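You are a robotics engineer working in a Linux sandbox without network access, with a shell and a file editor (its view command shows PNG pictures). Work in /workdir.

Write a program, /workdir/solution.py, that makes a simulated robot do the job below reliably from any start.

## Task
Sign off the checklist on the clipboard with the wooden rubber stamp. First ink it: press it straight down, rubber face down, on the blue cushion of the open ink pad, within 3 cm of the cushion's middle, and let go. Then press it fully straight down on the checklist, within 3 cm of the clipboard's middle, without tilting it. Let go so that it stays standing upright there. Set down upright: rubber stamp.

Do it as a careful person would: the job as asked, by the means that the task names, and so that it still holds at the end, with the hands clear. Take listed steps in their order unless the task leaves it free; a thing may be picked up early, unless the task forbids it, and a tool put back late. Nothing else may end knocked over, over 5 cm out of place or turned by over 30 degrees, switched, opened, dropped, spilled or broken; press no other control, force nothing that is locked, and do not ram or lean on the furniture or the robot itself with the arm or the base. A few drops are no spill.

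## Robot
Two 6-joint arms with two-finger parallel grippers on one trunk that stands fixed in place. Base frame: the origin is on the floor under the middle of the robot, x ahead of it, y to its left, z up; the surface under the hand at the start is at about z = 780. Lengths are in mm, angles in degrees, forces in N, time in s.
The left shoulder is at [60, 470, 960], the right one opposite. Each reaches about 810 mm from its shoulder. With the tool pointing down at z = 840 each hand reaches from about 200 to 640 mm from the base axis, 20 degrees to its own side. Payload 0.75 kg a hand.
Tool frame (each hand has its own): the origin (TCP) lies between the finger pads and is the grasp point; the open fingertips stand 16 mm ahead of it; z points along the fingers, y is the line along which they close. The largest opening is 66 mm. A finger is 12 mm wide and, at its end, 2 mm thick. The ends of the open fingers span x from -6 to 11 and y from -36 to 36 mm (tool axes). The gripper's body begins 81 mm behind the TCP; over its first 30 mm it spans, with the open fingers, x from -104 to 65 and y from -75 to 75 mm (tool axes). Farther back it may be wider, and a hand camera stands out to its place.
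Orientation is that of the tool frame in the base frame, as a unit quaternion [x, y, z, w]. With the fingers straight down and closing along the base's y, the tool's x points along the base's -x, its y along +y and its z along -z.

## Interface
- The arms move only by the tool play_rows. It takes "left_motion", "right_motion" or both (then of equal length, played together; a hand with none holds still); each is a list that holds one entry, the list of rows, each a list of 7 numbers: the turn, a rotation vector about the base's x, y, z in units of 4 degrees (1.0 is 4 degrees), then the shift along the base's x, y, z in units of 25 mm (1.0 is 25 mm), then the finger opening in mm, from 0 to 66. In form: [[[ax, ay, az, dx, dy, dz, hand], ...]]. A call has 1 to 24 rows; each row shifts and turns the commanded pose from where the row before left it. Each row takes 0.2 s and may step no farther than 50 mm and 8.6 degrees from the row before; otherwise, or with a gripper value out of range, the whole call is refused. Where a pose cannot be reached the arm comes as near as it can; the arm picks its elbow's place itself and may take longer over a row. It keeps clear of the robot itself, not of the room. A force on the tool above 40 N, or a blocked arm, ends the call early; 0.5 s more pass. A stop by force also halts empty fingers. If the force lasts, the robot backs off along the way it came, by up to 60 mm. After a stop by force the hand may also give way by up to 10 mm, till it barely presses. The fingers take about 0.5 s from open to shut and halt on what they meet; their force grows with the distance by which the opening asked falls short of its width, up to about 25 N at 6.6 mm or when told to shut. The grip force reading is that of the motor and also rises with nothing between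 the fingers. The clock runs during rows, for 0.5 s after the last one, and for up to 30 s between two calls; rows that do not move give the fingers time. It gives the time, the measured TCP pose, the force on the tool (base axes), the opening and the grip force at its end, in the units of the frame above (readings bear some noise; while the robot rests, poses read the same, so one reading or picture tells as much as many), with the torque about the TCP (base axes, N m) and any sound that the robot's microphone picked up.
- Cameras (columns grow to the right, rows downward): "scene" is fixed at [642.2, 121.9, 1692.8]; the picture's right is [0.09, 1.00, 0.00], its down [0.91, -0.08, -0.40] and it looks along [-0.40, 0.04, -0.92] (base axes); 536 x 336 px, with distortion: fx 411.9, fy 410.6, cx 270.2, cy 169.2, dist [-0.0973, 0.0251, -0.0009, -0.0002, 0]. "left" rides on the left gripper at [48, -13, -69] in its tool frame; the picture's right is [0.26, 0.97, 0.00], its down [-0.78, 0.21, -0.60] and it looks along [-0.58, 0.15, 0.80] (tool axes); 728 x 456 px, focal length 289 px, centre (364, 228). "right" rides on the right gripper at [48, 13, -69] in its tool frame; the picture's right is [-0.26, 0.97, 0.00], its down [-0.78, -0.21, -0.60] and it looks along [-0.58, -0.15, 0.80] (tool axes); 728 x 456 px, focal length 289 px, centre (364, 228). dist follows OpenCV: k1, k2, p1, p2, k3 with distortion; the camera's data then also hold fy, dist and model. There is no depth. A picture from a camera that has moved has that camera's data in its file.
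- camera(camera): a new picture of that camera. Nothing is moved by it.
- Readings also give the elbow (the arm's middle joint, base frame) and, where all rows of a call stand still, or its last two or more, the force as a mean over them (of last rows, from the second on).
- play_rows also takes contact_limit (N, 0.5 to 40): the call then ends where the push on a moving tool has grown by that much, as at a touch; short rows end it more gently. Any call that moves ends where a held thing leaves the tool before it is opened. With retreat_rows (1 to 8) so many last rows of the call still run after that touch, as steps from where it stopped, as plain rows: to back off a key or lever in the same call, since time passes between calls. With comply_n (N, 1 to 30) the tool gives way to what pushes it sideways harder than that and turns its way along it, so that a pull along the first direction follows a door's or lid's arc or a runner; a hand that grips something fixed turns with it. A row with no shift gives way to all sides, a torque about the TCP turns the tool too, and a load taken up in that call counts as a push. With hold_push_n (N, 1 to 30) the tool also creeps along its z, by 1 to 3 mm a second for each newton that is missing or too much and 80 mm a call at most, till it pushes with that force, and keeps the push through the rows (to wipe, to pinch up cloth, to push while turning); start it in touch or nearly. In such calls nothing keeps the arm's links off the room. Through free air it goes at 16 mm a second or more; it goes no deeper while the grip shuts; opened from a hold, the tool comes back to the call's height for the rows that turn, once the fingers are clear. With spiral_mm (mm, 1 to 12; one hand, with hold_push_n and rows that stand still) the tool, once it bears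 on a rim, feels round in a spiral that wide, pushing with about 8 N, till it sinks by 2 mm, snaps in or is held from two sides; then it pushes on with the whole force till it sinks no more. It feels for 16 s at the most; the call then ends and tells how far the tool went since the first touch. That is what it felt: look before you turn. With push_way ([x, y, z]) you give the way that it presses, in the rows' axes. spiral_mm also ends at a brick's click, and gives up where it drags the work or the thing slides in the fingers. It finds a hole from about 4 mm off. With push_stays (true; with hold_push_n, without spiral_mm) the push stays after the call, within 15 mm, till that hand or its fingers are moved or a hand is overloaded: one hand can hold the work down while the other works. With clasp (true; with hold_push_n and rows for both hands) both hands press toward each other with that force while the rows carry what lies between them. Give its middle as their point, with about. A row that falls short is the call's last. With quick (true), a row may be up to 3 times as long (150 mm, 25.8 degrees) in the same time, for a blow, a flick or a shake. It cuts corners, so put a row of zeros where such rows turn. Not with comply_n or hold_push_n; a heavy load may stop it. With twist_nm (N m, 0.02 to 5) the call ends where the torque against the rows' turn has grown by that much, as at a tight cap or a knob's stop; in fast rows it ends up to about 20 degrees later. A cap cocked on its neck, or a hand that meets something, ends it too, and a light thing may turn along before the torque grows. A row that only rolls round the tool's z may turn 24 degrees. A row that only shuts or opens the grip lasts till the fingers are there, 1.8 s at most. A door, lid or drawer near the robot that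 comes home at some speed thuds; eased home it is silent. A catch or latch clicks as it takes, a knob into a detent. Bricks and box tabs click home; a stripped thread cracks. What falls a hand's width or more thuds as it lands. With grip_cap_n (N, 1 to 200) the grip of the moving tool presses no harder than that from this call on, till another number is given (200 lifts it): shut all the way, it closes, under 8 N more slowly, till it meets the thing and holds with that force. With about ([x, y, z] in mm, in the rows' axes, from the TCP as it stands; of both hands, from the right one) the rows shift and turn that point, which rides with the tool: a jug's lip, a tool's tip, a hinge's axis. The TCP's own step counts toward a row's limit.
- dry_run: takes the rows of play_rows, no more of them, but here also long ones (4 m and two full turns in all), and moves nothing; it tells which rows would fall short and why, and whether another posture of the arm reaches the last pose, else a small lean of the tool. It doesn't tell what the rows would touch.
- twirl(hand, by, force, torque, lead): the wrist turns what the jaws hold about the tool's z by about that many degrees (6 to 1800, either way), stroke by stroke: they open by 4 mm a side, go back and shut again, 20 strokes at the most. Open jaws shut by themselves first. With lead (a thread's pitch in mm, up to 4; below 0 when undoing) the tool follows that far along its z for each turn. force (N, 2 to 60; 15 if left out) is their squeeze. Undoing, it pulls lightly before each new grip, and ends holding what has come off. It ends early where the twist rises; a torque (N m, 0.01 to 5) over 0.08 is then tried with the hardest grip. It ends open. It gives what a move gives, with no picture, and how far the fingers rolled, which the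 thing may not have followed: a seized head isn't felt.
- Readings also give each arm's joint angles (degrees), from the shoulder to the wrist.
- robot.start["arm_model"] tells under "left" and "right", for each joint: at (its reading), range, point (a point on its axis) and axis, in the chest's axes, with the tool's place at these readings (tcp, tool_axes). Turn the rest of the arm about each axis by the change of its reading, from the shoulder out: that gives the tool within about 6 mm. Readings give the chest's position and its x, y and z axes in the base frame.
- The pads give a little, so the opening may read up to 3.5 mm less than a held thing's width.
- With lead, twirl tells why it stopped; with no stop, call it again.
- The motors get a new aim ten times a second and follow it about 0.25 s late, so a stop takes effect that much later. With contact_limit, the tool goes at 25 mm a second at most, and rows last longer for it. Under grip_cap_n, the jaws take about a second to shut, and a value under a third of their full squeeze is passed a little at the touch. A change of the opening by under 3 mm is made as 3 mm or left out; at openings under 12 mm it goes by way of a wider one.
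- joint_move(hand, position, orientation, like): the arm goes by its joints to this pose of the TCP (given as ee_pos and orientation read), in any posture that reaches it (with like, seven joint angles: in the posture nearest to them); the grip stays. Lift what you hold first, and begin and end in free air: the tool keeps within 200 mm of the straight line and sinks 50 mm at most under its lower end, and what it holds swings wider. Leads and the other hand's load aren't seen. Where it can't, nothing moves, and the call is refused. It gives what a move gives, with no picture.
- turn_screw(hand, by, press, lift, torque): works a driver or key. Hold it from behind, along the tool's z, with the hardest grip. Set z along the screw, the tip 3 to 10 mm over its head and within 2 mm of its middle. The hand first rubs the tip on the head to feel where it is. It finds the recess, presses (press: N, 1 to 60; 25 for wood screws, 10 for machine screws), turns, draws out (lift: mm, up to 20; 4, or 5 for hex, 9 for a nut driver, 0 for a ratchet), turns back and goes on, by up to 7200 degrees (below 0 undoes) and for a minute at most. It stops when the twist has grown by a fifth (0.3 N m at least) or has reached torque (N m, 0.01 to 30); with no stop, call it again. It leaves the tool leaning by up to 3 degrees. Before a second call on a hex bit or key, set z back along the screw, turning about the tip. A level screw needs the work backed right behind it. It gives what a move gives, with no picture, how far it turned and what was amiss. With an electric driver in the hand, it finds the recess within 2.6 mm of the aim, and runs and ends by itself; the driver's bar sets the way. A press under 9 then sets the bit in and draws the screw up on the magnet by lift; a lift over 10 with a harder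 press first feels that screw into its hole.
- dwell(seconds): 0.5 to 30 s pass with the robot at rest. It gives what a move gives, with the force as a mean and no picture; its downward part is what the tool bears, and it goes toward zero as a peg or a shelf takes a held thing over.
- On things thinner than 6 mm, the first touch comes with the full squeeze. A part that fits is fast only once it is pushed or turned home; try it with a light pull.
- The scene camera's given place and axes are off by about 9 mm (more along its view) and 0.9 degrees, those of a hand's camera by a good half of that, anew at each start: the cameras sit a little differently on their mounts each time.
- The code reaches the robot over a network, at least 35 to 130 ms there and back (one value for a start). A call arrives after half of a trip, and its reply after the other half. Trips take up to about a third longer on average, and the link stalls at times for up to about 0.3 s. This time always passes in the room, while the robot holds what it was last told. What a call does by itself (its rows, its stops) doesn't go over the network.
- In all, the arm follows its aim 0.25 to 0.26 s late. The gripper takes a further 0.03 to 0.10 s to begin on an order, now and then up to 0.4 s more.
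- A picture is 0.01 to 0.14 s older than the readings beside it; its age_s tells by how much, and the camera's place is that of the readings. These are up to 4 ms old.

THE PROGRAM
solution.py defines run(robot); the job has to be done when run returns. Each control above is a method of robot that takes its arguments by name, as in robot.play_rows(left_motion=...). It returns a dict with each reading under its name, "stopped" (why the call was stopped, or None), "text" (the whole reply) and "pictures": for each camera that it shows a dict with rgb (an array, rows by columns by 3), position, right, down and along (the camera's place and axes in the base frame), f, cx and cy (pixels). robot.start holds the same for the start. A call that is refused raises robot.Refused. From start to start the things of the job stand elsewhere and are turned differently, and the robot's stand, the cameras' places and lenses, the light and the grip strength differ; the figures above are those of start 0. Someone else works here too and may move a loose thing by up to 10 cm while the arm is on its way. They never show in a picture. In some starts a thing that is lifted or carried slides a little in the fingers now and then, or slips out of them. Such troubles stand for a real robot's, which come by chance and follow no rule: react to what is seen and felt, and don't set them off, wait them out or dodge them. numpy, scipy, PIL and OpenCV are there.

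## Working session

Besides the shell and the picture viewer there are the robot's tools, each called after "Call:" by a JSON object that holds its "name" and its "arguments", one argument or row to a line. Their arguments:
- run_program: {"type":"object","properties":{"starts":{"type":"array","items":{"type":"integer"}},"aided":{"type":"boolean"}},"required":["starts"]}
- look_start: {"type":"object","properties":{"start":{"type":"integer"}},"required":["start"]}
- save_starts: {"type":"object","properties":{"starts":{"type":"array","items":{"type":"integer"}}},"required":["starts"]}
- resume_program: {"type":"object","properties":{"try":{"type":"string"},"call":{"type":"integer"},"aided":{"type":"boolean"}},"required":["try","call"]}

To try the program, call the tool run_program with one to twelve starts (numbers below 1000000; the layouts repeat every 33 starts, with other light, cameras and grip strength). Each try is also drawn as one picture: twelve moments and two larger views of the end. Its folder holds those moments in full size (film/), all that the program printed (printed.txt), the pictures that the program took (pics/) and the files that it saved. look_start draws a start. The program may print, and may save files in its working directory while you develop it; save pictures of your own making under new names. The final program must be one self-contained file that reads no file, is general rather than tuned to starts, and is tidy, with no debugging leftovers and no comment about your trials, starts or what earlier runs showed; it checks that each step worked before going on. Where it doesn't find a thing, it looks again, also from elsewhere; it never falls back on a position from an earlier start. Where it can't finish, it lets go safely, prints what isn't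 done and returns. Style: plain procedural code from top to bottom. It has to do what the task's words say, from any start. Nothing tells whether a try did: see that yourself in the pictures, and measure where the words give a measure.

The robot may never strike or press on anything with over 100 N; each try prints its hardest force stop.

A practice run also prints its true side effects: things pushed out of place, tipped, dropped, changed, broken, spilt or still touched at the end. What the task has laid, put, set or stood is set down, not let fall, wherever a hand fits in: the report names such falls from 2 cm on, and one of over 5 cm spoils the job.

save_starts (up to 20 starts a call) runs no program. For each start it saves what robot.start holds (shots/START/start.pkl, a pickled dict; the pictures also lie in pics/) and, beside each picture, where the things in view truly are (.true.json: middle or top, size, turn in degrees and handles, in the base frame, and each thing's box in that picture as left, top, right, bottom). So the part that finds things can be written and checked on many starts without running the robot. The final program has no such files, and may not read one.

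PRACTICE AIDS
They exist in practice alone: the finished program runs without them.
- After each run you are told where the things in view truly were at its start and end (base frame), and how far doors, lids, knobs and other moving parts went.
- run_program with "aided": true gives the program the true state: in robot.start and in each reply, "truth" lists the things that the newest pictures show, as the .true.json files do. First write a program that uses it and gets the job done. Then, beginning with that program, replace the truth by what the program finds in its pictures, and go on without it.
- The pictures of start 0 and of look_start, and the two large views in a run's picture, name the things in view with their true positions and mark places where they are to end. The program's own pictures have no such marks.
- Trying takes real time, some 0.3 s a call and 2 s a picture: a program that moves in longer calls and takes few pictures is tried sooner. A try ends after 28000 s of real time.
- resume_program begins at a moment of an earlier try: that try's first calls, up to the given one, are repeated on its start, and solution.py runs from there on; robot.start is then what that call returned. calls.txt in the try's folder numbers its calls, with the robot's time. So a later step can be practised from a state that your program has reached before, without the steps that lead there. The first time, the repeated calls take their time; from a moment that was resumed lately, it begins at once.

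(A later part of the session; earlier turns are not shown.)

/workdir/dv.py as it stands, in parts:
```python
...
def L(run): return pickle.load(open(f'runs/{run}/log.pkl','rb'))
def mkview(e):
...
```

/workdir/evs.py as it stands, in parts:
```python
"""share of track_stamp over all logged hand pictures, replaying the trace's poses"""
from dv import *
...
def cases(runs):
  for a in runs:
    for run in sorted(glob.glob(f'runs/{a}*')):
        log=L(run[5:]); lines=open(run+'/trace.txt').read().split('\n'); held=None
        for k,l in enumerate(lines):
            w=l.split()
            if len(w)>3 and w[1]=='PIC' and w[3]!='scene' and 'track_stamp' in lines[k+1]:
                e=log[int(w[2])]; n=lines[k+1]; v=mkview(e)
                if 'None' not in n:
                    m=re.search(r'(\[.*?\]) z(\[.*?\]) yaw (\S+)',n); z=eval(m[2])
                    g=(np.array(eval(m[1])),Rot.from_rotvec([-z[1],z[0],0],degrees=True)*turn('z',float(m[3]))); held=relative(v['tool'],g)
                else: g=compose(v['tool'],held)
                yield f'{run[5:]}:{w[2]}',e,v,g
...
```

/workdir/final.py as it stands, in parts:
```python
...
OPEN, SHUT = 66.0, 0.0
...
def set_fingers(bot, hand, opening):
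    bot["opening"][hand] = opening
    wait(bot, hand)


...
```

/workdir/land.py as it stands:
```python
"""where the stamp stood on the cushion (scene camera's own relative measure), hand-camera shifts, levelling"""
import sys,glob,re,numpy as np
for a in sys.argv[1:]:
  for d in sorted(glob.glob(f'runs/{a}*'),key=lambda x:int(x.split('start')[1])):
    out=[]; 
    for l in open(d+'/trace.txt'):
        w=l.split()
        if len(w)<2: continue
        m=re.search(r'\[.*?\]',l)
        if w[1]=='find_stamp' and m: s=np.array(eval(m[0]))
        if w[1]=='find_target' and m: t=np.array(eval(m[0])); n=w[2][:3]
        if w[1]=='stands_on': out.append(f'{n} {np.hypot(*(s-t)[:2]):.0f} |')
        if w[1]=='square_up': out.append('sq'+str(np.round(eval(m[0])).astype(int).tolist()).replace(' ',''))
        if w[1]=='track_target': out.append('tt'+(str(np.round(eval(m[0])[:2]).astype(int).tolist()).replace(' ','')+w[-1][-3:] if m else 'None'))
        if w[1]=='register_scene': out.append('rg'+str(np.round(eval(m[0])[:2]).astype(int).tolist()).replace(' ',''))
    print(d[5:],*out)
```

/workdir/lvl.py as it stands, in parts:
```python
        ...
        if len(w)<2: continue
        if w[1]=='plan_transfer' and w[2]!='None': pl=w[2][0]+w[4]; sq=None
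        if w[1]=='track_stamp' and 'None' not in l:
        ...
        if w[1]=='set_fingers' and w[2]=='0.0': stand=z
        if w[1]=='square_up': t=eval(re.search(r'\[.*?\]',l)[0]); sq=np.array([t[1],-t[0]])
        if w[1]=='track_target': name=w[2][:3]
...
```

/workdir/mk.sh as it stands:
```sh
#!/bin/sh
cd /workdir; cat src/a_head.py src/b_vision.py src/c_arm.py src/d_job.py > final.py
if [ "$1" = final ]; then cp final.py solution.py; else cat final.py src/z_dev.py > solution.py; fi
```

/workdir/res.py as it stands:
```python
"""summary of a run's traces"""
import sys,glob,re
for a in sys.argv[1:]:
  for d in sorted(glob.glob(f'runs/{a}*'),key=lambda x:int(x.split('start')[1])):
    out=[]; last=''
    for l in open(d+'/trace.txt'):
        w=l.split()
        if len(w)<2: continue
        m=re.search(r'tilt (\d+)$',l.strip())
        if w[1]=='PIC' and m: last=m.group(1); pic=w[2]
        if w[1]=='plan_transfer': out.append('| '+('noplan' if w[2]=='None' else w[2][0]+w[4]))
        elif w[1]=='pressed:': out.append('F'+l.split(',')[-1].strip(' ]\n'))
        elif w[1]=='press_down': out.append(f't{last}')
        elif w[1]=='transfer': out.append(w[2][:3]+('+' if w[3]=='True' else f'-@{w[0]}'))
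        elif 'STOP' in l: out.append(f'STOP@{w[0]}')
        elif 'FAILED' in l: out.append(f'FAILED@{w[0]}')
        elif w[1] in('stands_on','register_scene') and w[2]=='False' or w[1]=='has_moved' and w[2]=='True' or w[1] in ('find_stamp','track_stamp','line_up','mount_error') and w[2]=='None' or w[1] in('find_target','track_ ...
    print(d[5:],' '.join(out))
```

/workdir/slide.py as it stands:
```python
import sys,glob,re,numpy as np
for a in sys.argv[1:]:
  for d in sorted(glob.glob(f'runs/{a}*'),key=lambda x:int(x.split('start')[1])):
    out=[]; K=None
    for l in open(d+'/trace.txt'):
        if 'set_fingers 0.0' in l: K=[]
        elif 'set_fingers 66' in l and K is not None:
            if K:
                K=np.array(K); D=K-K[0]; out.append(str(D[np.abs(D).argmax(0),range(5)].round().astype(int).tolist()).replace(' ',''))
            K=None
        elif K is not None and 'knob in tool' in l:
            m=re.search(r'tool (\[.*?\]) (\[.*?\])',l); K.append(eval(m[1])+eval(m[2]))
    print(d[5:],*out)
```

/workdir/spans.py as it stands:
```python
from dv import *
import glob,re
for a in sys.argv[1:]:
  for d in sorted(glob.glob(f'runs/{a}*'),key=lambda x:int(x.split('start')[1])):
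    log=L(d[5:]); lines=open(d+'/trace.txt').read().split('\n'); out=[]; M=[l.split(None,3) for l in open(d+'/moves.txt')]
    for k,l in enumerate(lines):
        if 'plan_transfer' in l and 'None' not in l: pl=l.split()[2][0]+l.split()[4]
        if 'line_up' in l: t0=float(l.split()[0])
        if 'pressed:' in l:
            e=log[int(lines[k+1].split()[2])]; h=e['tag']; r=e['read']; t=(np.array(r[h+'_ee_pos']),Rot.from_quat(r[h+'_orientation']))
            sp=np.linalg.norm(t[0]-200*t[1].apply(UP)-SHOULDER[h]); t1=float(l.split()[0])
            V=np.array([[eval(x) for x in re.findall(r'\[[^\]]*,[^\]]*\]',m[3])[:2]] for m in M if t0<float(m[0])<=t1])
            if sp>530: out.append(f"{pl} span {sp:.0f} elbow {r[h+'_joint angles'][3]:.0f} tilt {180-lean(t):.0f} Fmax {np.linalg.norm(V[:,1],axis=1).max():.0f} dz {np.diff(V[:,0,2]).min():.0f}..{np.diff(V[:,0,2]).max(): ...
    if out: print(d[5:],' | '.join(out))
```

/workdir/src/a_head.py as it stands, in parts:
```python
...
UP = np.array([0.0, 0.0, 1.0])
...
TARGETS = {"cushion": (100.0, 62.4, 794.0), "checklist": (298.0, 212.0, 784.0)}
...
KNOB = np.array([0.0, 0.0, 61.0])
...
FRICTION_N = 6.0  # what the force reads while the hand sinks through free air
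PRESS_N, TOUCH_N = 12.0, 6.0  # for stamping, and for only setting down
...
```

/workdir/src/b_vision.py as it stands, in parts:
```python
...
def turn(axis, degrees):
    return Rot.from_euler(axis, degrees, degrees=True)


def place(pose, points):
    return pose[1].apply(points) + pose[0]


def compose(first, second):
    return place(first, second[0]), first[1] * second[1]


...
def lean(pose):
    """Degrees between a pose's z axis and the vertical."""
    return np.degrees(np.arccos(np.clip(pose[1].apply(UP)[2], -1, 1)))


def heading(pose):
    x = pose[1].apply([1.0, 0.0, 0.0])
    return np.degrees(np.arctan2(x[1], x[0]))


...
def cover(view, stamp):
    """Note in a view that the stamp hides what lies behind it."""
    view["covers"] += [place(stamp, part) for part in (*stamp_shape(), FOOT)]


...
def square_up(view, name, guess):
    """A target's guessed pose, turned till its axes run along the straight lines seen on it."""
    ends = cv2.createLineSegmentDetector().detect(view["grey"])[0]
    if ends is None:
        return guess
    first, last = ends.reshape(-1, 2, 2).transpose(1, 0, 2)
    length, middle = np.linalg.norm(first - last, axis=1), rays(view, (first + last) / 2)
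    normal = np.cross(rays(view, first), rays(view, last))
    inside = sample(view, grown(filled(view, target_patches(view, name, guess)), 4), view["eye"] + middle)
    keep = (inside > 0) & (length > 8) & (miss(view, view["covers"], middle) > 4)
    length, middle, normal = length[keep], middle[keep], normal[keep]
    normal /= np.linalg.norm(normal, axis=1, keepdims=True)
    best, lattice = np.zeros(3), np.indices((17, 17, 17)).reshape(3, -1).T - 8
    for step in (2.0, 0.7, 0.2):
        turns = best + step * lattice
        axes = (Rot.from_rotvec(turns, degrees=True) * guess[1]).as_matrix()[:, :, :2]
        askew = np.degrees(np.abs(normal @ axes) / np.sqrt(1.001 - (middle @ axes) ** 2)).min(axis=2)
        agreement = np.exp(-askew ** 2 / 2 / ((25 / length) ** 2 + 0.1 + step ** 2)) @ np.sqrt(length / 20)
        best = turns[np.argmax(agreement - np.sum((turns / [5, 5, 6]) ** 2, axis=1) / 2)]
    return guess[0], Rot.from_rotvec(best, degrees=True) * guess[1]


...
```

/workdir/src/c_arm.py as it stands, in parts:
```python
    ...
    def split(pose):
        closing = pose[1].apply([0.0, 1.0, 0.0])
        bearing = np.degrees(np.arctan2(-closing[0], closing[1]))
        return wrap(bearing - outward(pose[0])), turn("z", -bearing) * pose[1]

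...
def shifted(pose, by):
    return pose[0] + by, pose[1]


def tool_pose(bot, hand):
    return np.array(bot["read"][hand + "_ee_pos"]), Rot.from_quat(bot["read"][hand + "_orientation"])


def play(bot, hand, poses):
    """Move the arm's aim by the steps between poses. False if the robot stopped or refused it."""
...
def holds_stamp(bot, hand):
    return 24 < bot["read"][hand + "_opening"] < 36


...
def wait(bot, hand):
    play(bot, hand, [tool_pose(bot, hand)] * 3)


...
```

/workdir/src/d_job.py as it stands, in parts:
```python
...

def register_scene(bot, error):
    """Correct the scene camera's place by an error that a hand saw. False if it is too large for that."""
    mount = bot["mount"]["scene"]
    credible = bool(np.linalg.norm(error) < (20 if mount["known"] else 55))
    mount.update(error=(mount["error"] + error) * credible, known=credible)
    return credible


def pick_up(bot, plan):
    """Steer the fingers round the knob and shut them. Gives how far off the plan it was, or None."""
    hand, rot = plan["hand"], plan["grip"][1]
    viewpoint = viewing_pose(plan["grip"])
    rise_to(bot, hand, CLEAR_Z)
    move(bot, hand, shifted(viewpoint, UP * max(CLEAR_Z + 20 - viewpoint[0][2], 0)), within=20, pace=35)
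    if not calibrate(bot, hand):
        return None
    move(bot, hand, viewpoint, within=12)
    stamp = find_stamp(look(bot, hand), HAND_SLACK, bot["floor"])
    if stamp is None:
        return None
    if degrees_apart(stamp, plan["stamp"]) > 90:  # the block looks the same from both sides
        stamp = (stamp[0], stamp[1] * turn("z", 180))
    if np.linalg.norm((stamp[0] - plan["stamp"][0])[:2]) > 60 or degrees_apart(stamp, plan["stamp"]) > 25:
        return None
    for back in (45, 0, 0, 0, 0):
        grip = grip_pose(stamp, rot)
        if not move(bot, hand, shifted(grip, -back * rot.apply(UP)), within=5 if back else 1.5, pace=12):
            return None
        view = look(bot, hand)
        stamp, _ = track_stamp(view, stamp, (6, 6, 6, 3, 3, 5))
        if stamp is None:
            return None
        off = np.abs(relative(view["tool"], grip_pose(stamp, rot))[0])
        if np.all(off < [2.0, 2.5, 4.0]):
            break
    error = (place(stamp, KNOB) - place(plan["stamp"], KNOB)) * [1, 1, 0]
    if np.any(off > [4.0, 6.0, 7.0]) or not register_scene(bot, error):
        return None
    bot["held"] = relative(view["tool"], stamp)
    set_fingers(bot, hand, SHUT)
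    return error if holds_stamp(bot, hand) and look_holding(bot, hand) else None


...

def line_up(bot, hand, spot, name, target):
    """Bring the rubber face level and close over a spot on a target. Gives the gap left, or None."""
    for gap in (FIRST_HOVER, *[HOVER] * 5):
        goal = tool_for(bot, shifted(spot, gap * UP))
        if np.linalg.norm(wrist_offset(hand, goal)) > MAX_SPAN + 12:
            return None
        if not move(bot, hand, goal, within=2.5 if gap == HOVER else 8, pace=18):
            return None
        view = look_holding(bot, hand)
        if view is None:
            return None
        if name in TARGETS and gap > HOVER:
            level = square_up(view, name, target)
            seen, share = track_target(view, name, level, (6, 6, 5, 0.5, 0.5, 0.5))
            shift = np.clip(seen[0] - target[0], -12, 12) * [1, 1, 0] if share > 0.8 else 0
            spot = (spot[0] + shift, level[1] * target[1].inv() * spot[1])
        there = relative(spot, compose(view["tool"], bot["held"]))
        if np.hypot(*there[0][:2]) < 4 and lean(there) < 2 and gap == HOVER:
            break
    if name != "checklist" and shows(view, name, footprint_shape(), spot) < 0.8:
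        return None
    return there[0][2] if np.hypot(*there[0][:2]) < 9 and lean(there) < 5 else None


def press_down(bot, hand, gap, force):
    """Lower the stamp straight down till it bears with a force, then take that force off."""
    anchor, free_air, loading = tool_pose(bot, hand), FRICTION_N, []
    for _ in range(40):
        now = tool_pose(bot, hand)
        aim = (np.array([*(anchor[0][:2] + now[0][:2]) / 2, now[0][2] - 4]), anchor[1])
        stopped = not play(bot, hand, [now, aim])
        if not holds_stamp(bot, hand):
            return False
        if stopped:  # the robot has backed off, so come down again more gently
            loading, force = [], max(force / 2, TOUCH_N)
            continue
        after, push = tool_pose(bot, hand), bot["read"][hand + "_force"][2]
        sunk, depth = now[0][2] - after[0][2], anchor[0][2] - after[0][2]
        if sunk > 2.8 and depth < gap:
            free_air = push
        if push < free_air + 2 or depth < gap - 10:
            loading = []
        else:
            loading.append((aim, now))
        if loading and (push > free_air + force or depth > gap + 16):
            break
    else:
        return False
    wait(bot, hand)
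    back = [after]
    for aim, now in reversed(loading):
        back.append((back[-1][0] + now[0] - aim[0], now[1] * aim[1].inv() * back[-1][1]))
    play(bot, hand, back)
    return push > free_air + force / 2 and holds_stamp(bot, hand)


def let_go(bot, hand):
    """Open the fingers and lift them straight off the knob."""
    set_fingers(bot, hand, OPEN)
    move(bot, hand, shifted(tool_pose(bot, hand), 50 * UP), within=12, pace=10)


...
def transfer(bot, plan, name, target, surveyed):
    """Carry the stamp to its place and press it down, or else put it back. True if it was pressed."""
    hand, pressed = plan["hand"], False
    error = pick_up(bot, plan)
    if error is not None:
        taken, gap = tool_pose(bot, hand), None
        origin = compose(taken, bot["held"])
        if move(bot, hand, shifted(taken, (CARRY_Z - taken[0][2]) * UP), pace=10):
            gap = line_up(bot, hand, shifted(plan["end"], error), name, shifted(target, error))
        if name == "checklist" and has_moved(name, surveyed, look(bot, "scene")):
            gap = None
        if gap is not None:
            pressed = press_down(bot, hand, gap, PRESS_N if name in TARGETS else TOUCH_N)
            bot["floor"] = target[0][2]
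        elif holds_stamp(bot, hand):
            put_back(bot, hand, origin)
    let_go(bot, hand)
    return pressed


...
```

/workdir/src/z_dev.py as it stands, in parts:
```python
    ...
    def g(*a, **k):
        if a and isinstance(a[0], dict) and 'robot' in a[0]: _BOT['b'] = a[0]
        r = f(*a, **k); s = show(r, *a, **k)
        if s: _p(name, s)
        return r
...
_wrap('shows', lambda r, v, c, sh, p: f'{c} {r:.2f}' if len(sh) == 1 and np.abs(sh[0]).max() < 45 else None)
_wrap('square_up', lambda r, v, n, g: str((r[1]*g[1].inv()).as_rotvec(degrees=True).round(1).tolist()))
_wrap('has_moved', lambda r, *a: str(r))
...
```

```bash
cd /workdir && cat > rel.py <<'EOF'
import sys,glob,re,numpy as np
R=[]
for a in sys.argv[1:]:
  for d in sorted(glob.glob(f'runs/{a}*'),key=lambda x:int(x.split('start')[1])):
    M=[]
    for l in open(d+'/moves.txt'):
        b=re.findall(r'\[[^\]]*\]',l); M.append((float(l.split()[0]),np.array(b[0][1:-1].split(),float),np.array(eval(b[1])),np.array(eval(b[2]))))
    T=np.array([m[0] for m in M]); t0=None
    for l in open(d+'/trace.txt'):
        w=l.split()
        if len(w)<2: continue
        if w[1]=='line_up': t0=float(w[0]) if w[2]!='None' else None
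        if w[1]=='pressed:': tp=float(w[0])
        if w[1]=='press_down' and t0: t1=float(w[0])
        if w[1]=='set_fingers' and w[2]=='66.0' and t0:
            i,p,j,k=(np.abs(T-t).argmin() for t in (t0,tp,t1,float(w[0])))
            res=sum(m[1] for m in M[i+1:j+1])-(M[j][2]-M[i][2]); last=M[i][2][2]-M[i-1][2][2]
            R.append((res[2],M[j][2][2]-M[p][2][2],*(M[k][2]-M[j][2]),last,M[p][3][2],M[j][3][2],d[5:])); t0=None
R.sort()
for r in R: print('resid %.0f lift %.1f release [%.0f %.0f %.0f] last %.0f F %.0f %.0f %s'%r)
EOF
python3 rel.py 013 014
```

```text
resid -44 lift 0.2 release [0 -0 2] last -6 F 19 5 013_start101
resid -38 lift 0.1 release [-1 -4 -10] last 1 F 18 8 014_start112
resid -38 lift 0.1 release [-1 -2 -5] last 5 F 16 7 013_start105
resid -27 lift 0.1 release [-1 -1 -0] last 1 F 18 2 014_start111
resid -27 lift 0.2 release [0 0 -0] last -4 F 18 1 014_start116
resid -24 lift 0.1 release [2 9 -20] last 4 F 22 9 014_start115
resid -21 lift 0.5 release [-1 -0 -1] last 7 F 14 -0 013_start100
resid -18 lift -0.1 release [0 1 -0] last -15 F 18 4 014_start121
resid -18 lift -0.1 release [0 0 0] last -0 F 7 3 014_start114
resid -18 lift 0.0 release [-0 -0 0] last -1 F 22 9 013_start99
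resid -14 lift 0.0 release [-2 3 -9] last -3 F 19 14 013_start109
resid -10 lift 0.1 release [-2 1 -1] last 2 F 18 4 014_start122
resid -10 lift -0.1 release [-2 3 -4] last 2 F 23 10 013_start108
resid -7 lift 0.1 release [-2 2 -1] last 1 F 26 4 013_start108
resid -6 lift -0.4 release [0 0 0] last -5 F 16 8 014_start122
resid -5 lift -0.1 release [-1 -2 -4] last -20 F 20 8 014_start121
resid -5 lift 0.2 release [-2 -1 -3] last -5 F 21 6 014_start119
resid -5 lift 0.4 release [0 -0 0] last 1 F 17 1 013_start107
resid -4 lift -0.3 release [-2 1 -1] last -9 F 16 3 013_start100
resid -4 lift -0.1 release [0 -0 0] last 2 F 21 4 014_start117
resid -4 lift 0.0 release [-0 0 0] last 3 F 18 3 014_start114
resid -4 lift 0.0 release [-0 0 -0] last -1 F 19 6 013_start103
resid -4 lift 0.3 release [-0 -0 -0] last 4 F 18 1 014_start120
resid -4 lift -0.1 release [-0 -2 -5] last -5 F 12 6 013_start106
resid -3 lift 0.4 release [-0 0 -0] last 1 F 19 2 014_start118
resid -3 lift 0.0 release [-2 -0 -0] last -6 F 21 4 014_start119
resid -3 lift -0.1 release [-2 1 -0] last 2 F 20 3 014_start114
resid -2 lift 0.1 release [-0 -2 -1] last -4 F 16 5 013_start103
resid -2 lift 0.4 release [-1 -0 -1] last -4 F 19 3 013_start102
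resid -2 lift 0.0 release [-1 -1 -0] last -20 F 17 4 014_start113
resid -2 lift 0.1 release [-1 0 -0] last 2 F 18 0 014_start116
resid -1 lift -0.2 release [-2 2 -2] last -15 F 20 2 014_start120
resid -1 lift 0.2 release [-1 -0 -0] last -10 F 18 3 014_start112
resid -1 lift 0.3 release [-1 -2 -1] last 2 F 20 2 013_start107
resid -1 lift 0.3 release [-1 0 -0] last -13 F 22 7 013_start106
resid -0 lift 0.3 release [-1 0 -0] last -13 F 22 7 014_start111
resid 0 lift -0.1 release [0 0 0] last 0 F 20 1 013_start110
resid 0 lift 0.1 release [-2 -0 -1] last 2 F 21 -1 014_start115
resid 0 lift 0.2 release [-0 -0 0] last 3 F 20 -1 013_start101
resid 1 lift 0.1 release [-2 1 -1] last -4 F 21 4 013_start109
resid 1 lift 0.4 release [-1 -1 -0] last -9 F 24 4 013_start110
resid 1 lift 0.4 release [-1 0 -0] last -13 F 20 2 014_start117
resid 2 lift 0.1 release [-2 -1 -0] last -15 F 13 2 013_start106
resid 2 lift 0.3 release [0 -0 0] last -5 F 14 2 013_start102
resid 3 lift 0.0 release [-0 -2 -1] last -5 F 13 3 013_start100
resid 3 lift 0.0 release [-1 -0 0] last -14 F 19 2 013_start105
resid 3 lift 0.0 release [-1 -2 -1] last -20 F 16 2 014_start118
resid 3 lift 0.2 release [0 -0 -0] last -5 F 16 0 013_start110
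resid 3 lift 0.2 release [-2 0 -1] last -13 F 25 -1 013_start99
resid 4 lift 0.3 release [-0 -1 0] last -4 F 10 0 014_start119
resid 4 lift 0.1 release [-0 0 0] last -11 F 22 0 013_start104
resid 4 lift 9.6 release [-0 0 2] last -7 F 11 -2 013_start104
resid 10 lift -0.1 release [-0 -0 0] last -19 F 14 -3 014_start113
```

```bash
cd /workdir && cat > lv2.py <<'EOF'
from evs import *
import inspect
def collect(runs):
  for a in runs:
   for d in sorted(glob.glob(f'runs/{a}*')):
    log=L(d[5:]); pressed=False; sq=None
    def pose(l):
        m=re.search(r'(\[.*?\]) z(\[.*?\]) yaw (\S+)',l); z=eval(m[2]); return np.array(z),(np.array(eval(m[1])),Rot.from_rotvec([-z[1],z[0],0],degrees=True)*turn('z',float(m[3])))
    for l in open(d+'/trace.txt'):
        w=l.split()
        if len(w)<2: continue
        if w[1]=='PIC': pic=int(w[2])
        if w[1]=='plan_transfer': sq=None
        if w[1]=='find_target' and 'None' not in l: tg=pose(l)[1]; name=w[2]
        if w[1]=='register_scene': err=np.array(eval(l[l.index('['):]))
        if w[1]=='track_stamp' and 'None' not in l:
            z,p=pose(l)
            if pressed and sq is not None: yield dict(key=d[5:],name=name,e=log[sq[0]],p=sq[1],z=z,stand=stand,g=shifted((np.r_[tg[0][:2],TARGETS[name][2]],turn('z',heading(tg))),err))
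            pressed=False
        if w[1]=='set_fingers' and w[2]=='0.0': stand=z
        if w[1]=='square_up': sq=(pic,p)
        if w[1]=='pressed:': pressed=True
C=list(collect(['013','014']))
for c in C: c['v']=mkview(c['e']); cover(c['v'],c['p'])
src=inspect.getsource(final.square_up)
for G in (4,12,25):
 for k,sd in ((0,5),(.8,5),(.8,2),(.8,1.2)):
    exec(src.replace('guess)), 4)',f'guess)), {G})').replace('[5, 5, 6]',f'[{sd},{sd},4]'),final.__dict__); out=f'G{G} k{k} sd{sd}'
    for n in TARGETS:
        E=[]
        for c in C:
            if c['name']!=n: continue
            s=k*c['stand']; g=(c['g'][0],Rot.from_rotvec([-s[1],s[0],0],degrees=True)*c['g'][1])
            r=final.square_up(c['v'],n,g); E.append(np.linalg.norm(np.degrees(r[1].apply(UP)[:2])-c['z']))
        out+=f' | {n} rms {np.sqrt(np.mean(np.square(E))):.1f} top {np.sort(E)[-3:].round(1)}'
    print(out,flush=True)
EOF
python3 lv2.py
```

```text
G4 k0 sd5 | cushion rms 2.4 top [3.4 3.8 8.5] | checklist rms 0.7 top [1.2 1.2 2.4]
G4 k0.8 sd5 | cushion rms 2.3 top [2.9 4.7 8.1] | checklist rms 1.0 top [1.3 1.3 3.9]
G4 k0.8 sd2 | cushion rms 1.5 top [2.5 2.6 4.2] | checklist rms 0.7 top [1.1 1.3 2.1]
G4 k0.8 sd1.2 | cushion rms 1.5 top [2.5 2.6 4. ] | checklist rms 0.9 top [1.3 1.4 3.3]
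G12 k0 sd5 | cushion rms 2.5 top [4.1 5.7 8.1] | checklist rms 0.6 top [1.2 1.2 1.4]
G12 k0.8 sd5 | cushion rms 1.7 top [3.  3.6 4.1] | checklist rms 0.7 top [1.3 1.3 2. ]
G12 k0.8 sd2 | cushion rms 1.5 top [2.7 2.9 4.1] | checklist rms 0.7 top [1.1 1.3 1.7]
G12 k0.8 sd1.2 | cushion rms 1.5 top [2.6 2.7 3.9] | checklist rms 0.7 top [1.3 1.4 1.7]
G25 k0 sd5 | cushion rms 2.3 top [3.3 4.1 8.1] | checklist rms 1.3 top [1.2 3.4 4.5]
G25 k0.8 sd5 | cushion rms 1.8 top [3.  3.7 4.1] | checklist rms 1.2 top [1.3 3.4 4.1]
G25 k0.8 sd2 | cushion rms 1.6 top [2.7 3.2 4.1] | checklist rms 1.2 top [1.3 3.4 4.1]
G25 k0.8 sd1.2 | cushion rms 1.5 top [2.7 2.9 3.9] | checklist rms 0.8 top [1.3 1.7 1.9]
```

```bash
cd /workdir && python3 - <<'EOF'
def sub(path, a, b, n=1):
    s=open(path).read()
    assert s.count(a)>=1, (path, a)
    open(path,'w').write(s.replace(a,b) if n==0 else s.replace(a,b,n))
V='src/b_vision.py'; J='src/d_job.py'; A='src/c_arm.py'; H='src/a_head.py'; Z='src/z_dev.py'
sub(V,'guess)), 4), view["eye"] + middle)','guess)), 12), view["eye"] + middle)')
sub(V,'[5, 5, 6]','[2, 2, 4]')
s=open(J).read()
i=s.index('def press_down'); j=s.index('def let_go')
s=s[:i]+'''def press_down(bot, hand, gap, force):
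    """Lower the stamp straight down till it bears with a force, then take that force off."""
    anchor, free_air, steps_back, pressed = tool_pose(bot, hand), FRICTION_N, [], False
    for _ in range(40):
        now = tool_pose(bot, hand)
        aim = (np.array([*(anchor[0][:2] + now[0][:2]) / 2, now[0][2] - 4]), anchor[1])
        stopped = not play(bot, hand, [now, aim])
        if not holds_stamp(bot, hand):
            return False
        if stopped:  # the robot has backed off, so come down again more gently
            steps_back, force = [], max(force / 2, TOUCH_N)
            continue
        steps_back.insert(0, [aim, now])
        height, push = tool_pose(bot, hand)[0][2], bot["read"][hand + "_force"][2]
        depth = anchor[0][2] - height
        if now[0][2] - height > 2.8 and depth < gap:
            free_air = push
        if depth > gap - 10 and push > free_air + (force if depth < gap + 16 else 2):
            pressed = push > free_air + force / 2
            break
    wait(bot, hand)
    lowest = tool_pose(bot, hand)[0][2]
    for step in steps_back:
        play(bot, hand, step)
        if bot["read"][hand + "_force"][2] < FRICTION_N / 2 or tool_pose(bot, hand)[0][2] > lowest + 0.7:
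            break
    return pressed and holds_stamp(bot, hand)


'''+s[j:]
s=s.replace('''def register_scene(''','''def survey_error(plan, stamp):
    """How far from its surveyed place a hand sees the stamp."""
    return (place(stamp, KNOB) - place(plan["stamp"], KNOB)) * [1, 1, 0]


def register_scene(''')
s=s.replace('Gives how far off the plan it was, or None."""','Gives the pose in which the stamp was, or None."""')
s=s.replace('np.linalg.norm((stamp[0] - plan["stamp"][0])[:2]) > 60','np.linalg.norm(survey_error(plan, stamp)) > 60')
s=s.replace('''    error = (place(stamp, KNOB) - place(plan["stamp"], KNOB)) * [1, 1, 0]
    if np.any(off > [4.0, 6.0, 7.0]) or not register_scene(bot, error):''','''    if np.any(off > [4.0, 6.0, 7.0]) or not register_scene(bot, survey_error(plan, stamp)):''')
s=s.replace('return error if holds_stamp','return stamp if holds_stamp')
s=s.replace('''    error = pick_up(bot, plan)
    if error is not None:
        taken, gap = tool_pose(bot, hand), None
        origin = compose(taken, bot["held"])
''','''    origin = pick_up(bot, plan)
    if origin is not None:
        # The standing stamp shows how places and the level appear to this arm.
        slope = origin[1] * turn("z", -heading(origin)) if lean(origin) < 8 else Rot.identity()
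        spot, target = ((p[0] + survey_error(plan, origin), slope * p[1]) for p in (plan["end"], target))
        taken, gap = tool_pose(bot, hand), None
''')
s=s.replace('line_up(bot, hand, shifted(plan["end"], error), name, shifted(target, error))','line_up(bot, hand, spot, name, target)')
open(J,'w').write(s)
sub(Z,"str((r[1]*g[1].inv()).as_rotvec(degrees=True).round(1).tolist())","str((r[1]*turn('z',-heading(g))).as_rotvec(degrees=True).round(1).tolist())")
EOF
./mk.sh; python3 -m pyflakes final.py 2>/dev/null; awk 'length>112' final.py
```

```text
                cost += 12 * sum(plan["hand"] == hand and degrees_apart(plan["grip"], grip) < 20 for plan in failed)
```

Call:
{"name": "run_program", "arguments": {
  "starts": [123,124,125,126,127,128,129,130,131,134,137,148]
}}

```text
start 123: the program ran to its end; ended at 131 s after 115 calls; force stops 0; side effects: none; picture: runs/015_start123/film.png
truly, at the start (base frame, mm): rubber stamp middle [446.0, 58.0, 819.0], turned -90.0 degrees; ink pad top [369.0, -127.0, 794.0], turned -82.0 degrees; clipboard middle [482.0, 423.0, 789.0], turned -1.0 degrees; ink pad middle [405.0, -122.0, 788.0], turned -82.0 degrees
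truly, at the end (base frame, mm): rubber stamp middle [479.0, 422.0, 823.0], turned -91.0 degrees; ink pad top [369.0, -127.0, 794.0], turned -82.0 degrees; clipboard middle [482.0, 423.0, 789.0], turned -1.0 degrees
Done: the stamp was inked and stands on the checklist.

start 124: the program ran to its end; ended at 96 s after 90 calls; force stops 0; side effects: none; picture: runs/015_start124/film.png
truly, at the start (base frame, mm): rubber stamp middle [514.0, -197.0, 819.0], turned -90.0 degrees; ink pad top [437.0, -394.0, 794.0], turned 87.0 degrees; clipboard middle [469.0, 62.0, 789.0], turned 166.0 degrees; ink pad middle [401.0, -392.0, 788.0], turned 87.0 degrees
truly, at the end (base frame, mm): rubber stamp middle [472.0, 78.0, 823.0], turned -105.0 degrees; ink pad top [437.0, -394.0, 794.0], turned 87.0 degrees; clipboard middle [469.0, 62.0, 789.0], turned 166.0 degrees; ink pad middle [401.0, -392.0, 788.0], turned 87.0 degrees
Done: the stamp was inked and stands on the checklist.

start 125: the program ran to its end; ended at 110 s after 98 calls; force stops 0; side effects: none; picture: runs/015_start125/film.png
truly, at the start (base frame, mm): rubber stamp middle [491.0, -141.0, 819.0], turned -90.0 degrees; ink pad top [415.0, -227.0, 794.0], turned -175.0 degrees; clipboard middle [364.0, 186.0, 789.0], turned -171.0 degrees; ink pad middle [418.0, -263.0, 788.0], turned -175.0 degrees; shirt back panel middle [640.0, -41.0, 783.0], its own corners [[544.0, 248.0, 783.0], [550.0, -325.0, 782.0], [588.0, -306.0, 784.0], [661.0, 120.0, 785.0]], 57% lying open
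truly, at the end (base frame, mm): rubber stamp middle [359.0, 174.0, 823.0], turned 151.0 degrees; ink pad top [415.0, -227.0, 794.0], turned -175.0 degrees; clipboard middle [364.0, 186.0, 789.0], turned -171.0 degrees
truly, parts that move: iron heat dial turns from 0 (shut) to 240 (open) degrees: 180 at the start, 180 to 180 on the way, 180 at the end
Done: the stamp was inked and stands on the checklist.

start 126: the program ran to its end; ended at 108 s after 103 calls; force stops 0; side effects: none; picture: runs/015_start126/film.png
truly, at the start (base frame, mm): rubber stamp middle [296.0, -110.0, 819.0], turned -90.0 degrees; ink pad top [430.0, -66.0, 794.0], turned -115.0 degrees; clipboard middle [412.0, 208.0, 789.0], turned -90.0 degrees; ink pad middle [463.0, -81.0, 788.0], turned -115.0 degrees; shirt back panel middle [690.0, -91.0, 783.0], its own corners [[594.0, 198.0, 783.0], [600.0, -375.0, 782.0], [638.0, -356.0, 784.0], [711.0, 70.0, 785.0]], 57% lying open
truly, at the end (base frame, mm): rubber stamp middle [414.0, 206.0, 823.0], turned -150.0 degrees; ink pad top [430.0, -66.0, 794.0], turned -115.0 degrees; clipboard middle [412.0, 208.0, 789.0], turned -90.0 degrees
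Done: the stamp was inked and stands on the checklist.

start 127: the program ran to its end; ended at 124 s after 114 calls; force stops 0; side effects: none; picture: runs/015_start127/film.png
truly, at the start (base frame, mm): rubber stamp middle [293.0, 202.0, 819.0], turned -90.0 degrees; ink pad top [430.0, -52.0, 794.0], turned -26.0 degrees; clipboard middle [463.0, 415.0, 789.0], turned -89.0 degrees; ink pad middle [446.0, -19.0, 788.0], turned -26.0 degrees; bundle ticket middle [716.0, 369.0, 780.0], its own corners [[680.0, 385.0, 780.0], [691.0, 340.0, 780.0], [751.0, 354.0, 780.0], [741.0, 399.0, 780.0]], 100% lying open; looped cloth scrap middle [710.0, 337.0, 785.0]
truly, at the end (base frame, mm): rubber stamp middle [466.0, 416.0, 823.0], turned -29.0 degrees; ink pad top [430.0, -52.0, 794.0], turned -26.0 degrees; clipboard middle [463.0, 415.0, 789.0], turned -89.0 degrees
Done: the stamp was inked and stands on the checklist.

start 128: the program ran to its end; ended at 121 s after 122 calls; force stops 0; side effects: none; picture: runs/015_start128/film.png
truly, at the start (base frame, mm): rubber stamp middle [442.0, -143.0, 819.0], turned -90.0 degrees; ink pad top [412.0, -303.0, 794.0], turned -107.0 degrees; clipboard middle [390.0, 207.0, 789.0], turned -17.0 degrees; ink pad middle [447.0, -313.0, 788.0], turned -107.0 degrees
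truly, at the end (base frame, mm): rubber stamp middle [374.0, 203.0, 823.0], turned -135.0 degrees; ink pad top [412.0, -303.0, 794.0], turned -107.0 degrees; clipboard middle [390.0, 207.0, 789.0], turned -17.0 degrees
Done: the stamp was inked and stands on the checklist.

start 129: the program ran to its end; ended at 192 s after 188 calls; force stops 0; side effects: none; picture: runs/015_start129/film.png
truly, at the start (base frame, mm): rubber stamp middle [293.0, -101.0, 819.0], turned -90.0 degrees; ink pad top [416.0, -361.0, 794.0], turned 34.0 degrees; clipboard middle [428.0, 196.0, 789.0], turned 176.0 degrees; ink pad middle [396.0, -331.0, 788.0], turned 34.0 degrees; shirt back panel middle [690.0, -91.0, 783.0], its own corners [[594.0, 198.0, 783.0], [600.0, -375.0, 782.0], [638.0, -356.0, 784.0], [711.0, 70.0, 785.0]], 57% lying open
truly, at the end (base frame, mm): rubber stamp middle [428.0, 196.0, 823.0], turned -136.0 degrees; ink pad top [416.0, -361.0, 794.0], turned 34.0 degrees; clipboard middle [428.0, 196.0, 789.0], turned 176.0 degrees; ink pad middle [396.0, -331.0, 788.0], turned 34.0 degrees
Done: the stamp was inked and stands on the checklist.

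start 130: the program ran to its end; ended at 104 s after 99 calls; force stops 0; side effects: none; picture: runs/015_start130/film.png
truly, at the start (base frame, mm): rubber stamp middle [307.0, 136.0, 819.0], turned -90.0 degrees; ink pad top [440.0, 34.0, 794.0], turned -165.0 degrees; clipboard middle [424.0, 412.0, 789.0], turned 170.0 degrees; ink pad middle [449.0, -1.0, 788.0], turned -165.0 degrees; shirt back panel middle [690.0, -91.0, 783.0], its own corners [[594.0, 198.0, 783.0], [600.0, -375.0, 782.0], [638.0, -356.0, 784.0], [711.0, 70.0, 785.0]], 57% lying open
truly, at the end (base frame, mm): rubber stamp middle [423.0, 409.0, 823.0], turned -166.0 degrees; ink pad top [440.0, 34.0, 794.0], turned -165.0 degrees; clipboard middle [424.0, 412.0, 789.0], turned 170.0 degrees
Done: the stamp was inked and stands on the checklist.

start 131: the program ran to its end; ended at 128 s after 121 calls; force stops 0; side effects: none; picture: runs/015_start131/film.png
truly, at the start (base frame, mm): rubber stamp middle [319.0, 26.0, 819.0], turned -90.0 degrees; ink pad top [485.0, -106.0, 794.0], turned -18.0 degrees; clipboard middle [450.0, 312.0, 789.0], turned -178.0 degrees; ink pad middle [496.0, -71.0, 788.0], turned -18.0 degrees; shirt back panel middle [690.0, -141.0, 783.0], its own corners [[594.0, 148.0, 783.0], [600.0, -425.0, 782.0], [638.0, -406.0, 784.0], [711.0, 20.0, 785.0]], 57% lying open
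truly, at the end (base frame, mm): rubber stamp middle [444.0, 307.0, 823.0], turned -30.0 degrees; ink pad top [485.0, -105.0, 794.0], turned -18.0 degrees; clipboard middle [450.0, 312.0, 789.0], turned -178.0 degrees
Done: the stamp was inked and stands on the checklist.

start 134: the program ran to its end; ended at 114 s after 104 calls; force stops 0; side effects: none; picture: runs/015_start134/film.png
truly, at the start (base frame, mm): rubber stamp middle [490.0, -159.0, 819.0], turned -90.0 degrees; ink pad top [358.0, -370.0, 794.0], turned -69.0 degrees; clipboard middle [426.0, 159.0, 789.0], turned 177.0 degrees; ink pad middle [392.0, -357.0, 788.0], turned -69.0 degrees; shirt back panel middle [690.0, -41.0, 783.0], its own corners [[594.0, 248.0, 783.0], [600.0, -325.0, 782.0], [638.0, -306.0, 784.0], [711.0, 120.0, 785.0]], 57% lying open
truly, at the end (base frame, mm): rubber stamp middle [420.0, 152.0, 823.0], turned -76.0 degrees; ink pad top [358.0, -370.0, 794.0], turned -69.0 degrees; clipboard middle [426.0, 159.0, 789.0], turned 177.0 degrees; ink pad middle [392.0, -357.0, 788.0], turned -69.0 degrees
Done: the stamp was inked and stands on the checklist.

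start 137: the program ran to its end; ended at 114 s after 101 calls; force stops 0; side effects: none; picture: runs/015_start137/film.png
truly, at the start (base frame, mm): rubber stamp middle [327.0, -99.0, 819.0], turned -90.0 degrees; ink pad top [319.0, -354.0, 794.0], turned -35.0 degrees; clipboard middle [397.0, 189.0, 789.0], turned -179.0 degrees; ink pad middle [340.0, -324.0, 788.0], turned -35.0 degrees; shirt back panel middle [640.0, -141.0, 783.0], its own corners [[544.0, 148.0, 783.0], [550.0, -425.0, 782.0], [588.0, -406.0, 784.0], [661.0, 20.0, 785.0]], 57% lying open; shirt back panel middle [723.0, -132.0, 782.0], its own corners [[534.0, 143.0, 782.0], [548.0, -412.0, 782.0], [896.0, -388.0, 782.0], [826.0, 63.0, 783.0]], 100% lying open; shirt back panel middle [729.0, -139.0, 781.0], its own corners [[542.0, 156.0, 781.0], [551.0, -442.0, 780.0], [904.0, -411.0, 780.0], [881.0, 142.0, 781.0]], 100% lying open; shirt back panel middle [726.0, -123.0, 780.0], its own corners [[529.0, 162.0, 780.0], [554.0, -423.0, 780.0], [904.0, -386.0, 780.0], [876.0, 163.0, 780.0]], 100% lying open; looped cloth scrap middle [660.0, 287.0, 785.0]
truly, at the end (base frame, mm): rubber stamp middle [388.0, 176.0, 823.0], turned -43.0 degrees; ink pad top [319.0, -354.0, 794.0], turned -35.0 degrees; clipboard middle [397.0, 189.0, 789.0], turned -179.0 degrees; ink pad middle [340.0, -324.0, 788.0], turned -35.0 degrees
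Done: the stamp was inked and stands on the checklist.

start 148: the program ran to its end; ended at 112 s after 104 calls; force stops 0; side effects: none; picture: runs/015_start148/film.png
truly, at the start (base frame, mm): rubber stamp middle [498.0, 125.0, 819.0], turned -90.0 degrees; ink pad top [417.0, -48.0, 794.0], turned 47.0 degrees; clipboard middle [383.0, 459.0, 789.0], turned -87.0 degrees; uncut label strip middle [616.0, -708.0, 750.0], its own corners [[315.0, -635.0, 750.0], [307.0, -693.0, 750.0], [917.0, -781.0, 750.0], [925.0, -723.0, 750.0]], 100% lying open; looped cloth scrap middle [660.0, 337.0, 785.0]; bundle ticket middle [666.0, 370.0, 780.0], its own corners [[630.0, 385.0, 780.0], [641.0, 340.0, 780.0], [701.0, 354.0, 780.0], [691.0, 399.0, 780.0]], 100% lying open
truly, at the end (base frame, mm): rubber stamp middle [382.0, 458.0, 823.0], turned -137.0 degrees; ink pad top [418.0, -48.0, 794.0], turned 47.0 degrees; clipboard middle [383.0, 459.0, 789.0], turned -87.0 degrees
Done: the stamp was inked and stands on the checklist.
```

```bash
cd /workdir; python3 res.py 015; python3 slide.py 015; python3 spans.py 015; python3 land.py 015; python3 lvl.py 015; python3 rel.py 015 | cut -c1-70
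```

```text
015_start123 | l35 !track_target@36.5 F18.0 t cus+ | l35 F19.7 t che+
015_start124 | r0 F16.5 t cus+ | r35 F15.7 t che+
015_start125 | r10 F16.7 t cus+ | r45 F15.7 t che+
015_start126 | r10 F19.0 t cus+ | l35 F16.7 t che+
015_start127 | l30 !mount_error@12.7 F15.5 t cus+ | l30 F19.1 t che+
015_start128 | r0 F21.4 t cus+ | r55 F15.9 t che+
015_start129 | r0 F21.3 t cus+ | r55 !line_up@64.1 F19.8 t che-@82.5 | noplan | r0 F15.2 t tab+ | l10 F18.1 t che+
015_start130 | l15 !mount_error@11.2 F24.9 t cus+ | l15 F21.4 t che+
015_start131 | r15 F21.0 t cus+ | l55 F23.7 t che+
015_start134 | r5 F24.7 t cus+ | r50 F15.4 t che+
015_start137 | r0 F27.1 t cus+ | r50 F17.8 t che+
015_start148 | l30 F18.8 t cus+ | l30 F24.1 t che+
015_start123 [0,0,0,0,1] [0,0,-1,0,0]
015_start124 [0,0,0,0,0] [0,0,0,-1,0]
015_start125 [0,0,0,-1,0] [0,0,0,0,0]
015_start126 [-1,0,1,2,0] [0,0,0,-1,0]
015_start127 [0,0,0,-1,-1] [0,0,0,0,1]
015_start128 [0,0,0,-1,0] [1,0,-1,0,0]
015_start129 [0,0,0,0,-1] [0,0,0,0,0] [0,0,0,-2,0] [0,0,0,0,0]
015_start130 [0,0,0,1,0] [0,0,1,0,0]
015_start131 [0,0,0,2,-1] [1,0,-1,1,0]
015_start134 [0,0,0,0,-1] [0,0,1,0,-1]
015_start137 [1,0,-1,1,-2] [-1,0,0,0,-3]
015_start148 [0,0,0,0,0] [0,0,0,0,0]
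015_start123 l35 span 569 elbow 51 tilt 35 Fmax 28 dz -5..0
015_start124 r35 span 571 elbow 50 tilt 36 Fmax 26 dz -6..0
015_start125 r45 span 570 elbow 50 tilt 45 Fmax 29 dz -7..0
015_start127 l30 span 542 elbow 64 tilt 32 Fmax 23 dz -6..0
015_start128 r55 span 584 elbow 42 tilt 54 Fmax 29 dz -4..2
015_start130 l15 span 537 elbow 66 tilt 16 Fmax 26 dz -4..0
015_start131 r15 span 539 elbow 65 tilt 14 Fmax 30 dz -5..0
015_start134 r50 span 568 elbow 52 tilt 51 Fmax 30 dz -6..2
015_start137 r50 span 578 elbow 46 tilt 50 Fmax 27 dz -5..0
015_start148 l30 span 566 elbow 53 tilt 26 Fmax 25 dz -6..0
015_start123 rg[9,-9] sq[-3,5,4] ttNone cus 2 | rg[3,4] sq[-6,2,6] tt[-2,-14].91 che 3 |
015_start124 rg[10,-1] sq[-2,0,3] tt[1,-1].00 cus 7 | rg[1,9] sq[-2,-2,2] tt[5,-2].66 che 17 |
015_start125 rg[-12,-16] sq[1,0,-1] tt[-2,-2].00 cus 5 | rg[4,-4] sq[1,1,0] tt[-9,4].98 che 12 |
015_start126 rg[-10,-12] sq[-4,2,0] tt[-2,-7].99 cus 4 | rg[-1,8] sq[0,-1,0] tt[0,-2].90 che 1 |
015_start127 rg[1,-6] sq[1,-2,-4] tt[6,6].00 cus 2 | rg[6,2] sq[3,0,-4] tt[-7,-1].96 che 3 |
015_start128 rg[5,11] sq[-2,0,4] tt[-3,-3].99 cus 5 | rg[-10,10] sq[-3,-4,2] tt[1,0].81 che 17 |
015_start129 rg[4,28] sq[1,3,-8] tt[-10,18].99 cus 7 | rg[1,13] rg[-12,-3] rg[8,-1] sq[1,-1,-2] tt[6,4].91 che 4 |
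015_start130 rg[2,10] sq[-1,2,1] tt[-4,-4].00 cus 4 | rg[-1,-2] sq[-1,1,2] tt[1,-6].97 che 5 |
015_start131 rg[14,-9] sq[-1,2,-7] tt[-12,3].00 cus 3 | rg[-17,-4] sq[4,-3,-4] tt[-4,1].88 che 7 |
015_start134 rg[-8,4] sq[-1,0,1] tt[2,-3].79 cus 6 | rg[0,5] sq[0,-1,0] tt[0,-7].00 che 9 |
015_start137 rg[4,6] sq[0,0,-2] tt[0,2].99 cus 1 | rg[5,-1] sq[1,2,0] tt[-6,2].00 che 16 |
015_start148 rg[-6,-4] sq[4,-2,-2] tt[-1,-1].93 cus 8 | rg[-9,-1] sq[2,2,-6] tt[-3,5].86 che 5 |
cus plain rms 3.0 max 6.2 ; cus stand rms 1.2 max 2.8 ; cus stand*.7 rms 1.4 max 2.5 ; cus sq rms 0.9 max 1.8 ; cus mean rms 0.9 max 2.0 ; cus hover rms 1.0 max 2.1 ; 
che plain rms 3.1 max 5.8 ; che stand rms 2.9 max 5.8 ; che stand*.7 rms 2.6 max 5.2 ; che sq rms 0.4 max 0.7 ; che mean rms 1.4 max 3.1 ; che hover rms 0.4 max 0.9 ; 
resid -45 lift -0.6 release [-2 -3 -6] last 6 F 16 1 015_start128
resid -35 lift 0.0 release [-0 0 0] last -4 F 15 3 015_start134
resid -24 lift 0.1 release [-0 0 -0] last 1 F 16 2 015_start127
resid -24 lift -0.3 release [-3 -2 -0] last 2 F 21 2 015_start131
resid -12 lift 0.4 release [0 -0 0] last 4 F 20 2 015_start123
resid -8 lift -0.1 release [-1 -2 -0] last 5 F 15 3 015_start129
resid -5 lift -0.3 release [-1 3 -4] last -18 F 19 3 015_start148
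resid -3 lift -0.1 release [-0 0 0] last 2 F 25 2 015_start130
resid -1 lift 0.3 release [-2 -0 -0] last 1 F 24 -0 015_start148
resid -1 lift 0.0 release [-3 2 -1] last 2 F 18 1 015_start129
resid -1 lift 0.0 release [-0 0 -0] last -22 F 17 3 015_start126
resid -0 lift 0.0 release [-0 -0 0] last -7 F 27 3 015_start137
resid -0 lift 0.0 release [-2 -2 -2] last -4 F 16 1 015_start124
resid 0 lift 0.0 release [-2 1 -1] last 0 F 24 1 015_start131
resid 0 lift 0.1 release [-1 -2 -2] last -17 F 18 2 015_start137
resid 0 lift 0.3 release [-1 -0 -0] last -4 F 21 2 015_start129
resid 2 lift -0.1 release [-0 0 -0] last 2 F 19 -0 015_start127
resid 2 lift 1.1 release [0 -0 0] last -19 F 16 -1 015_start124
resid 3 lift 0.2 release [-3 -1 -1] last -14 F 25 2 015_start134
resid 4 lift 0.2 release [-2 -0 0] last -8 F 17 -1 015_start125
resid 4 lift 0.0 release [-0 -1 -0] last -18 F 21 1 015_start128
resid 4 lift 0.5 release [-0 0 0] last -12 F 21 -1 015_start130
resid 5 lift -0.1 release [-1 2 -2] last -18 F 18 3 015_start123
resid 5 lift 0.2 release [-0 0 0] last -19 F 16 1 015_start125
resid 10 lift -0.4 release [-1 -1 -1] last -6 F 19 1 015_start126
```

```bash
cd /workdir && cat > src/y_slip.py <<'EOF'


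# ---- development only: let the stamp go on the way, once
_play0 = play; _SLIP = {'n': 0, 'done': False}
def play(bot, hand, poses):
    rng = np.random.default_rng(int(abs(sum(bot['robot'].start['left_ee_pos'])) * 10))
    leg, part, tip, way = rng.integers(1, 3), rng.uniform(0.2, 0.9), TIP, rng.uniform(0, 2 * np.pi)
    if not _SLIP['done'] and bot['opening'][hand] == SHUT and np.linalg.norm((poses[-1][0] - poses[0][0])[:2]) > 80:
        _SLIP['n'] += 1
        if _SLIP['n'] == leg:
            _SLIP['done'] = True; k = int(part * (len(poses) - 1))
            print('SLIP leg', leg, 'part', round(part, 2), 'tip', tip)
            if tip:
                _play0(bot, hand, poses[:k + 1]); p = tool_pose(bot, hand)
                axis = p[1].apply([0, 1, 0]) * rng.choice([-1, 1]) if 180 - lean(p) < 15 else -p[1].apply([0, 1, 0])
                axis = Rot.from_rotvec([0, 0, rng.uniform(-.7, .7)]).apply(axis)
                _play0(bot, hand, [(p[0], Rot.from_rotvec(axis * a, degrees=True) * p[1]) for a in np.linspace(0, tip, 7)])
                set_fingers(bot, hand, OPEN)
            else:
                rows = [[*((b[1] * a[1].inv()).as_rotvec(degrees=True) / 4).tolist(), *((b[0] - a[0]) / 25).tolist(), SHUT if i < k else OPEN] for i, (a, b) in enumerate(zip(poses, poses[1:]))][:k + 2]
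                for f in range(0, len(rows), 24): bot['read'] = bot['robot'].play_rows(**{hand + '_motion': [rows[f:f + 24]]})
            set_fingers(bot, hand, SHUT)
            return False
    return _play0(bot, hand, poses)
EOF
./mk.sh; (cat final.py; echo; echo "TIP = 35"; cat src/y_slip.py src/z_dev.py) > solution.py
```

```text
(no output)
```

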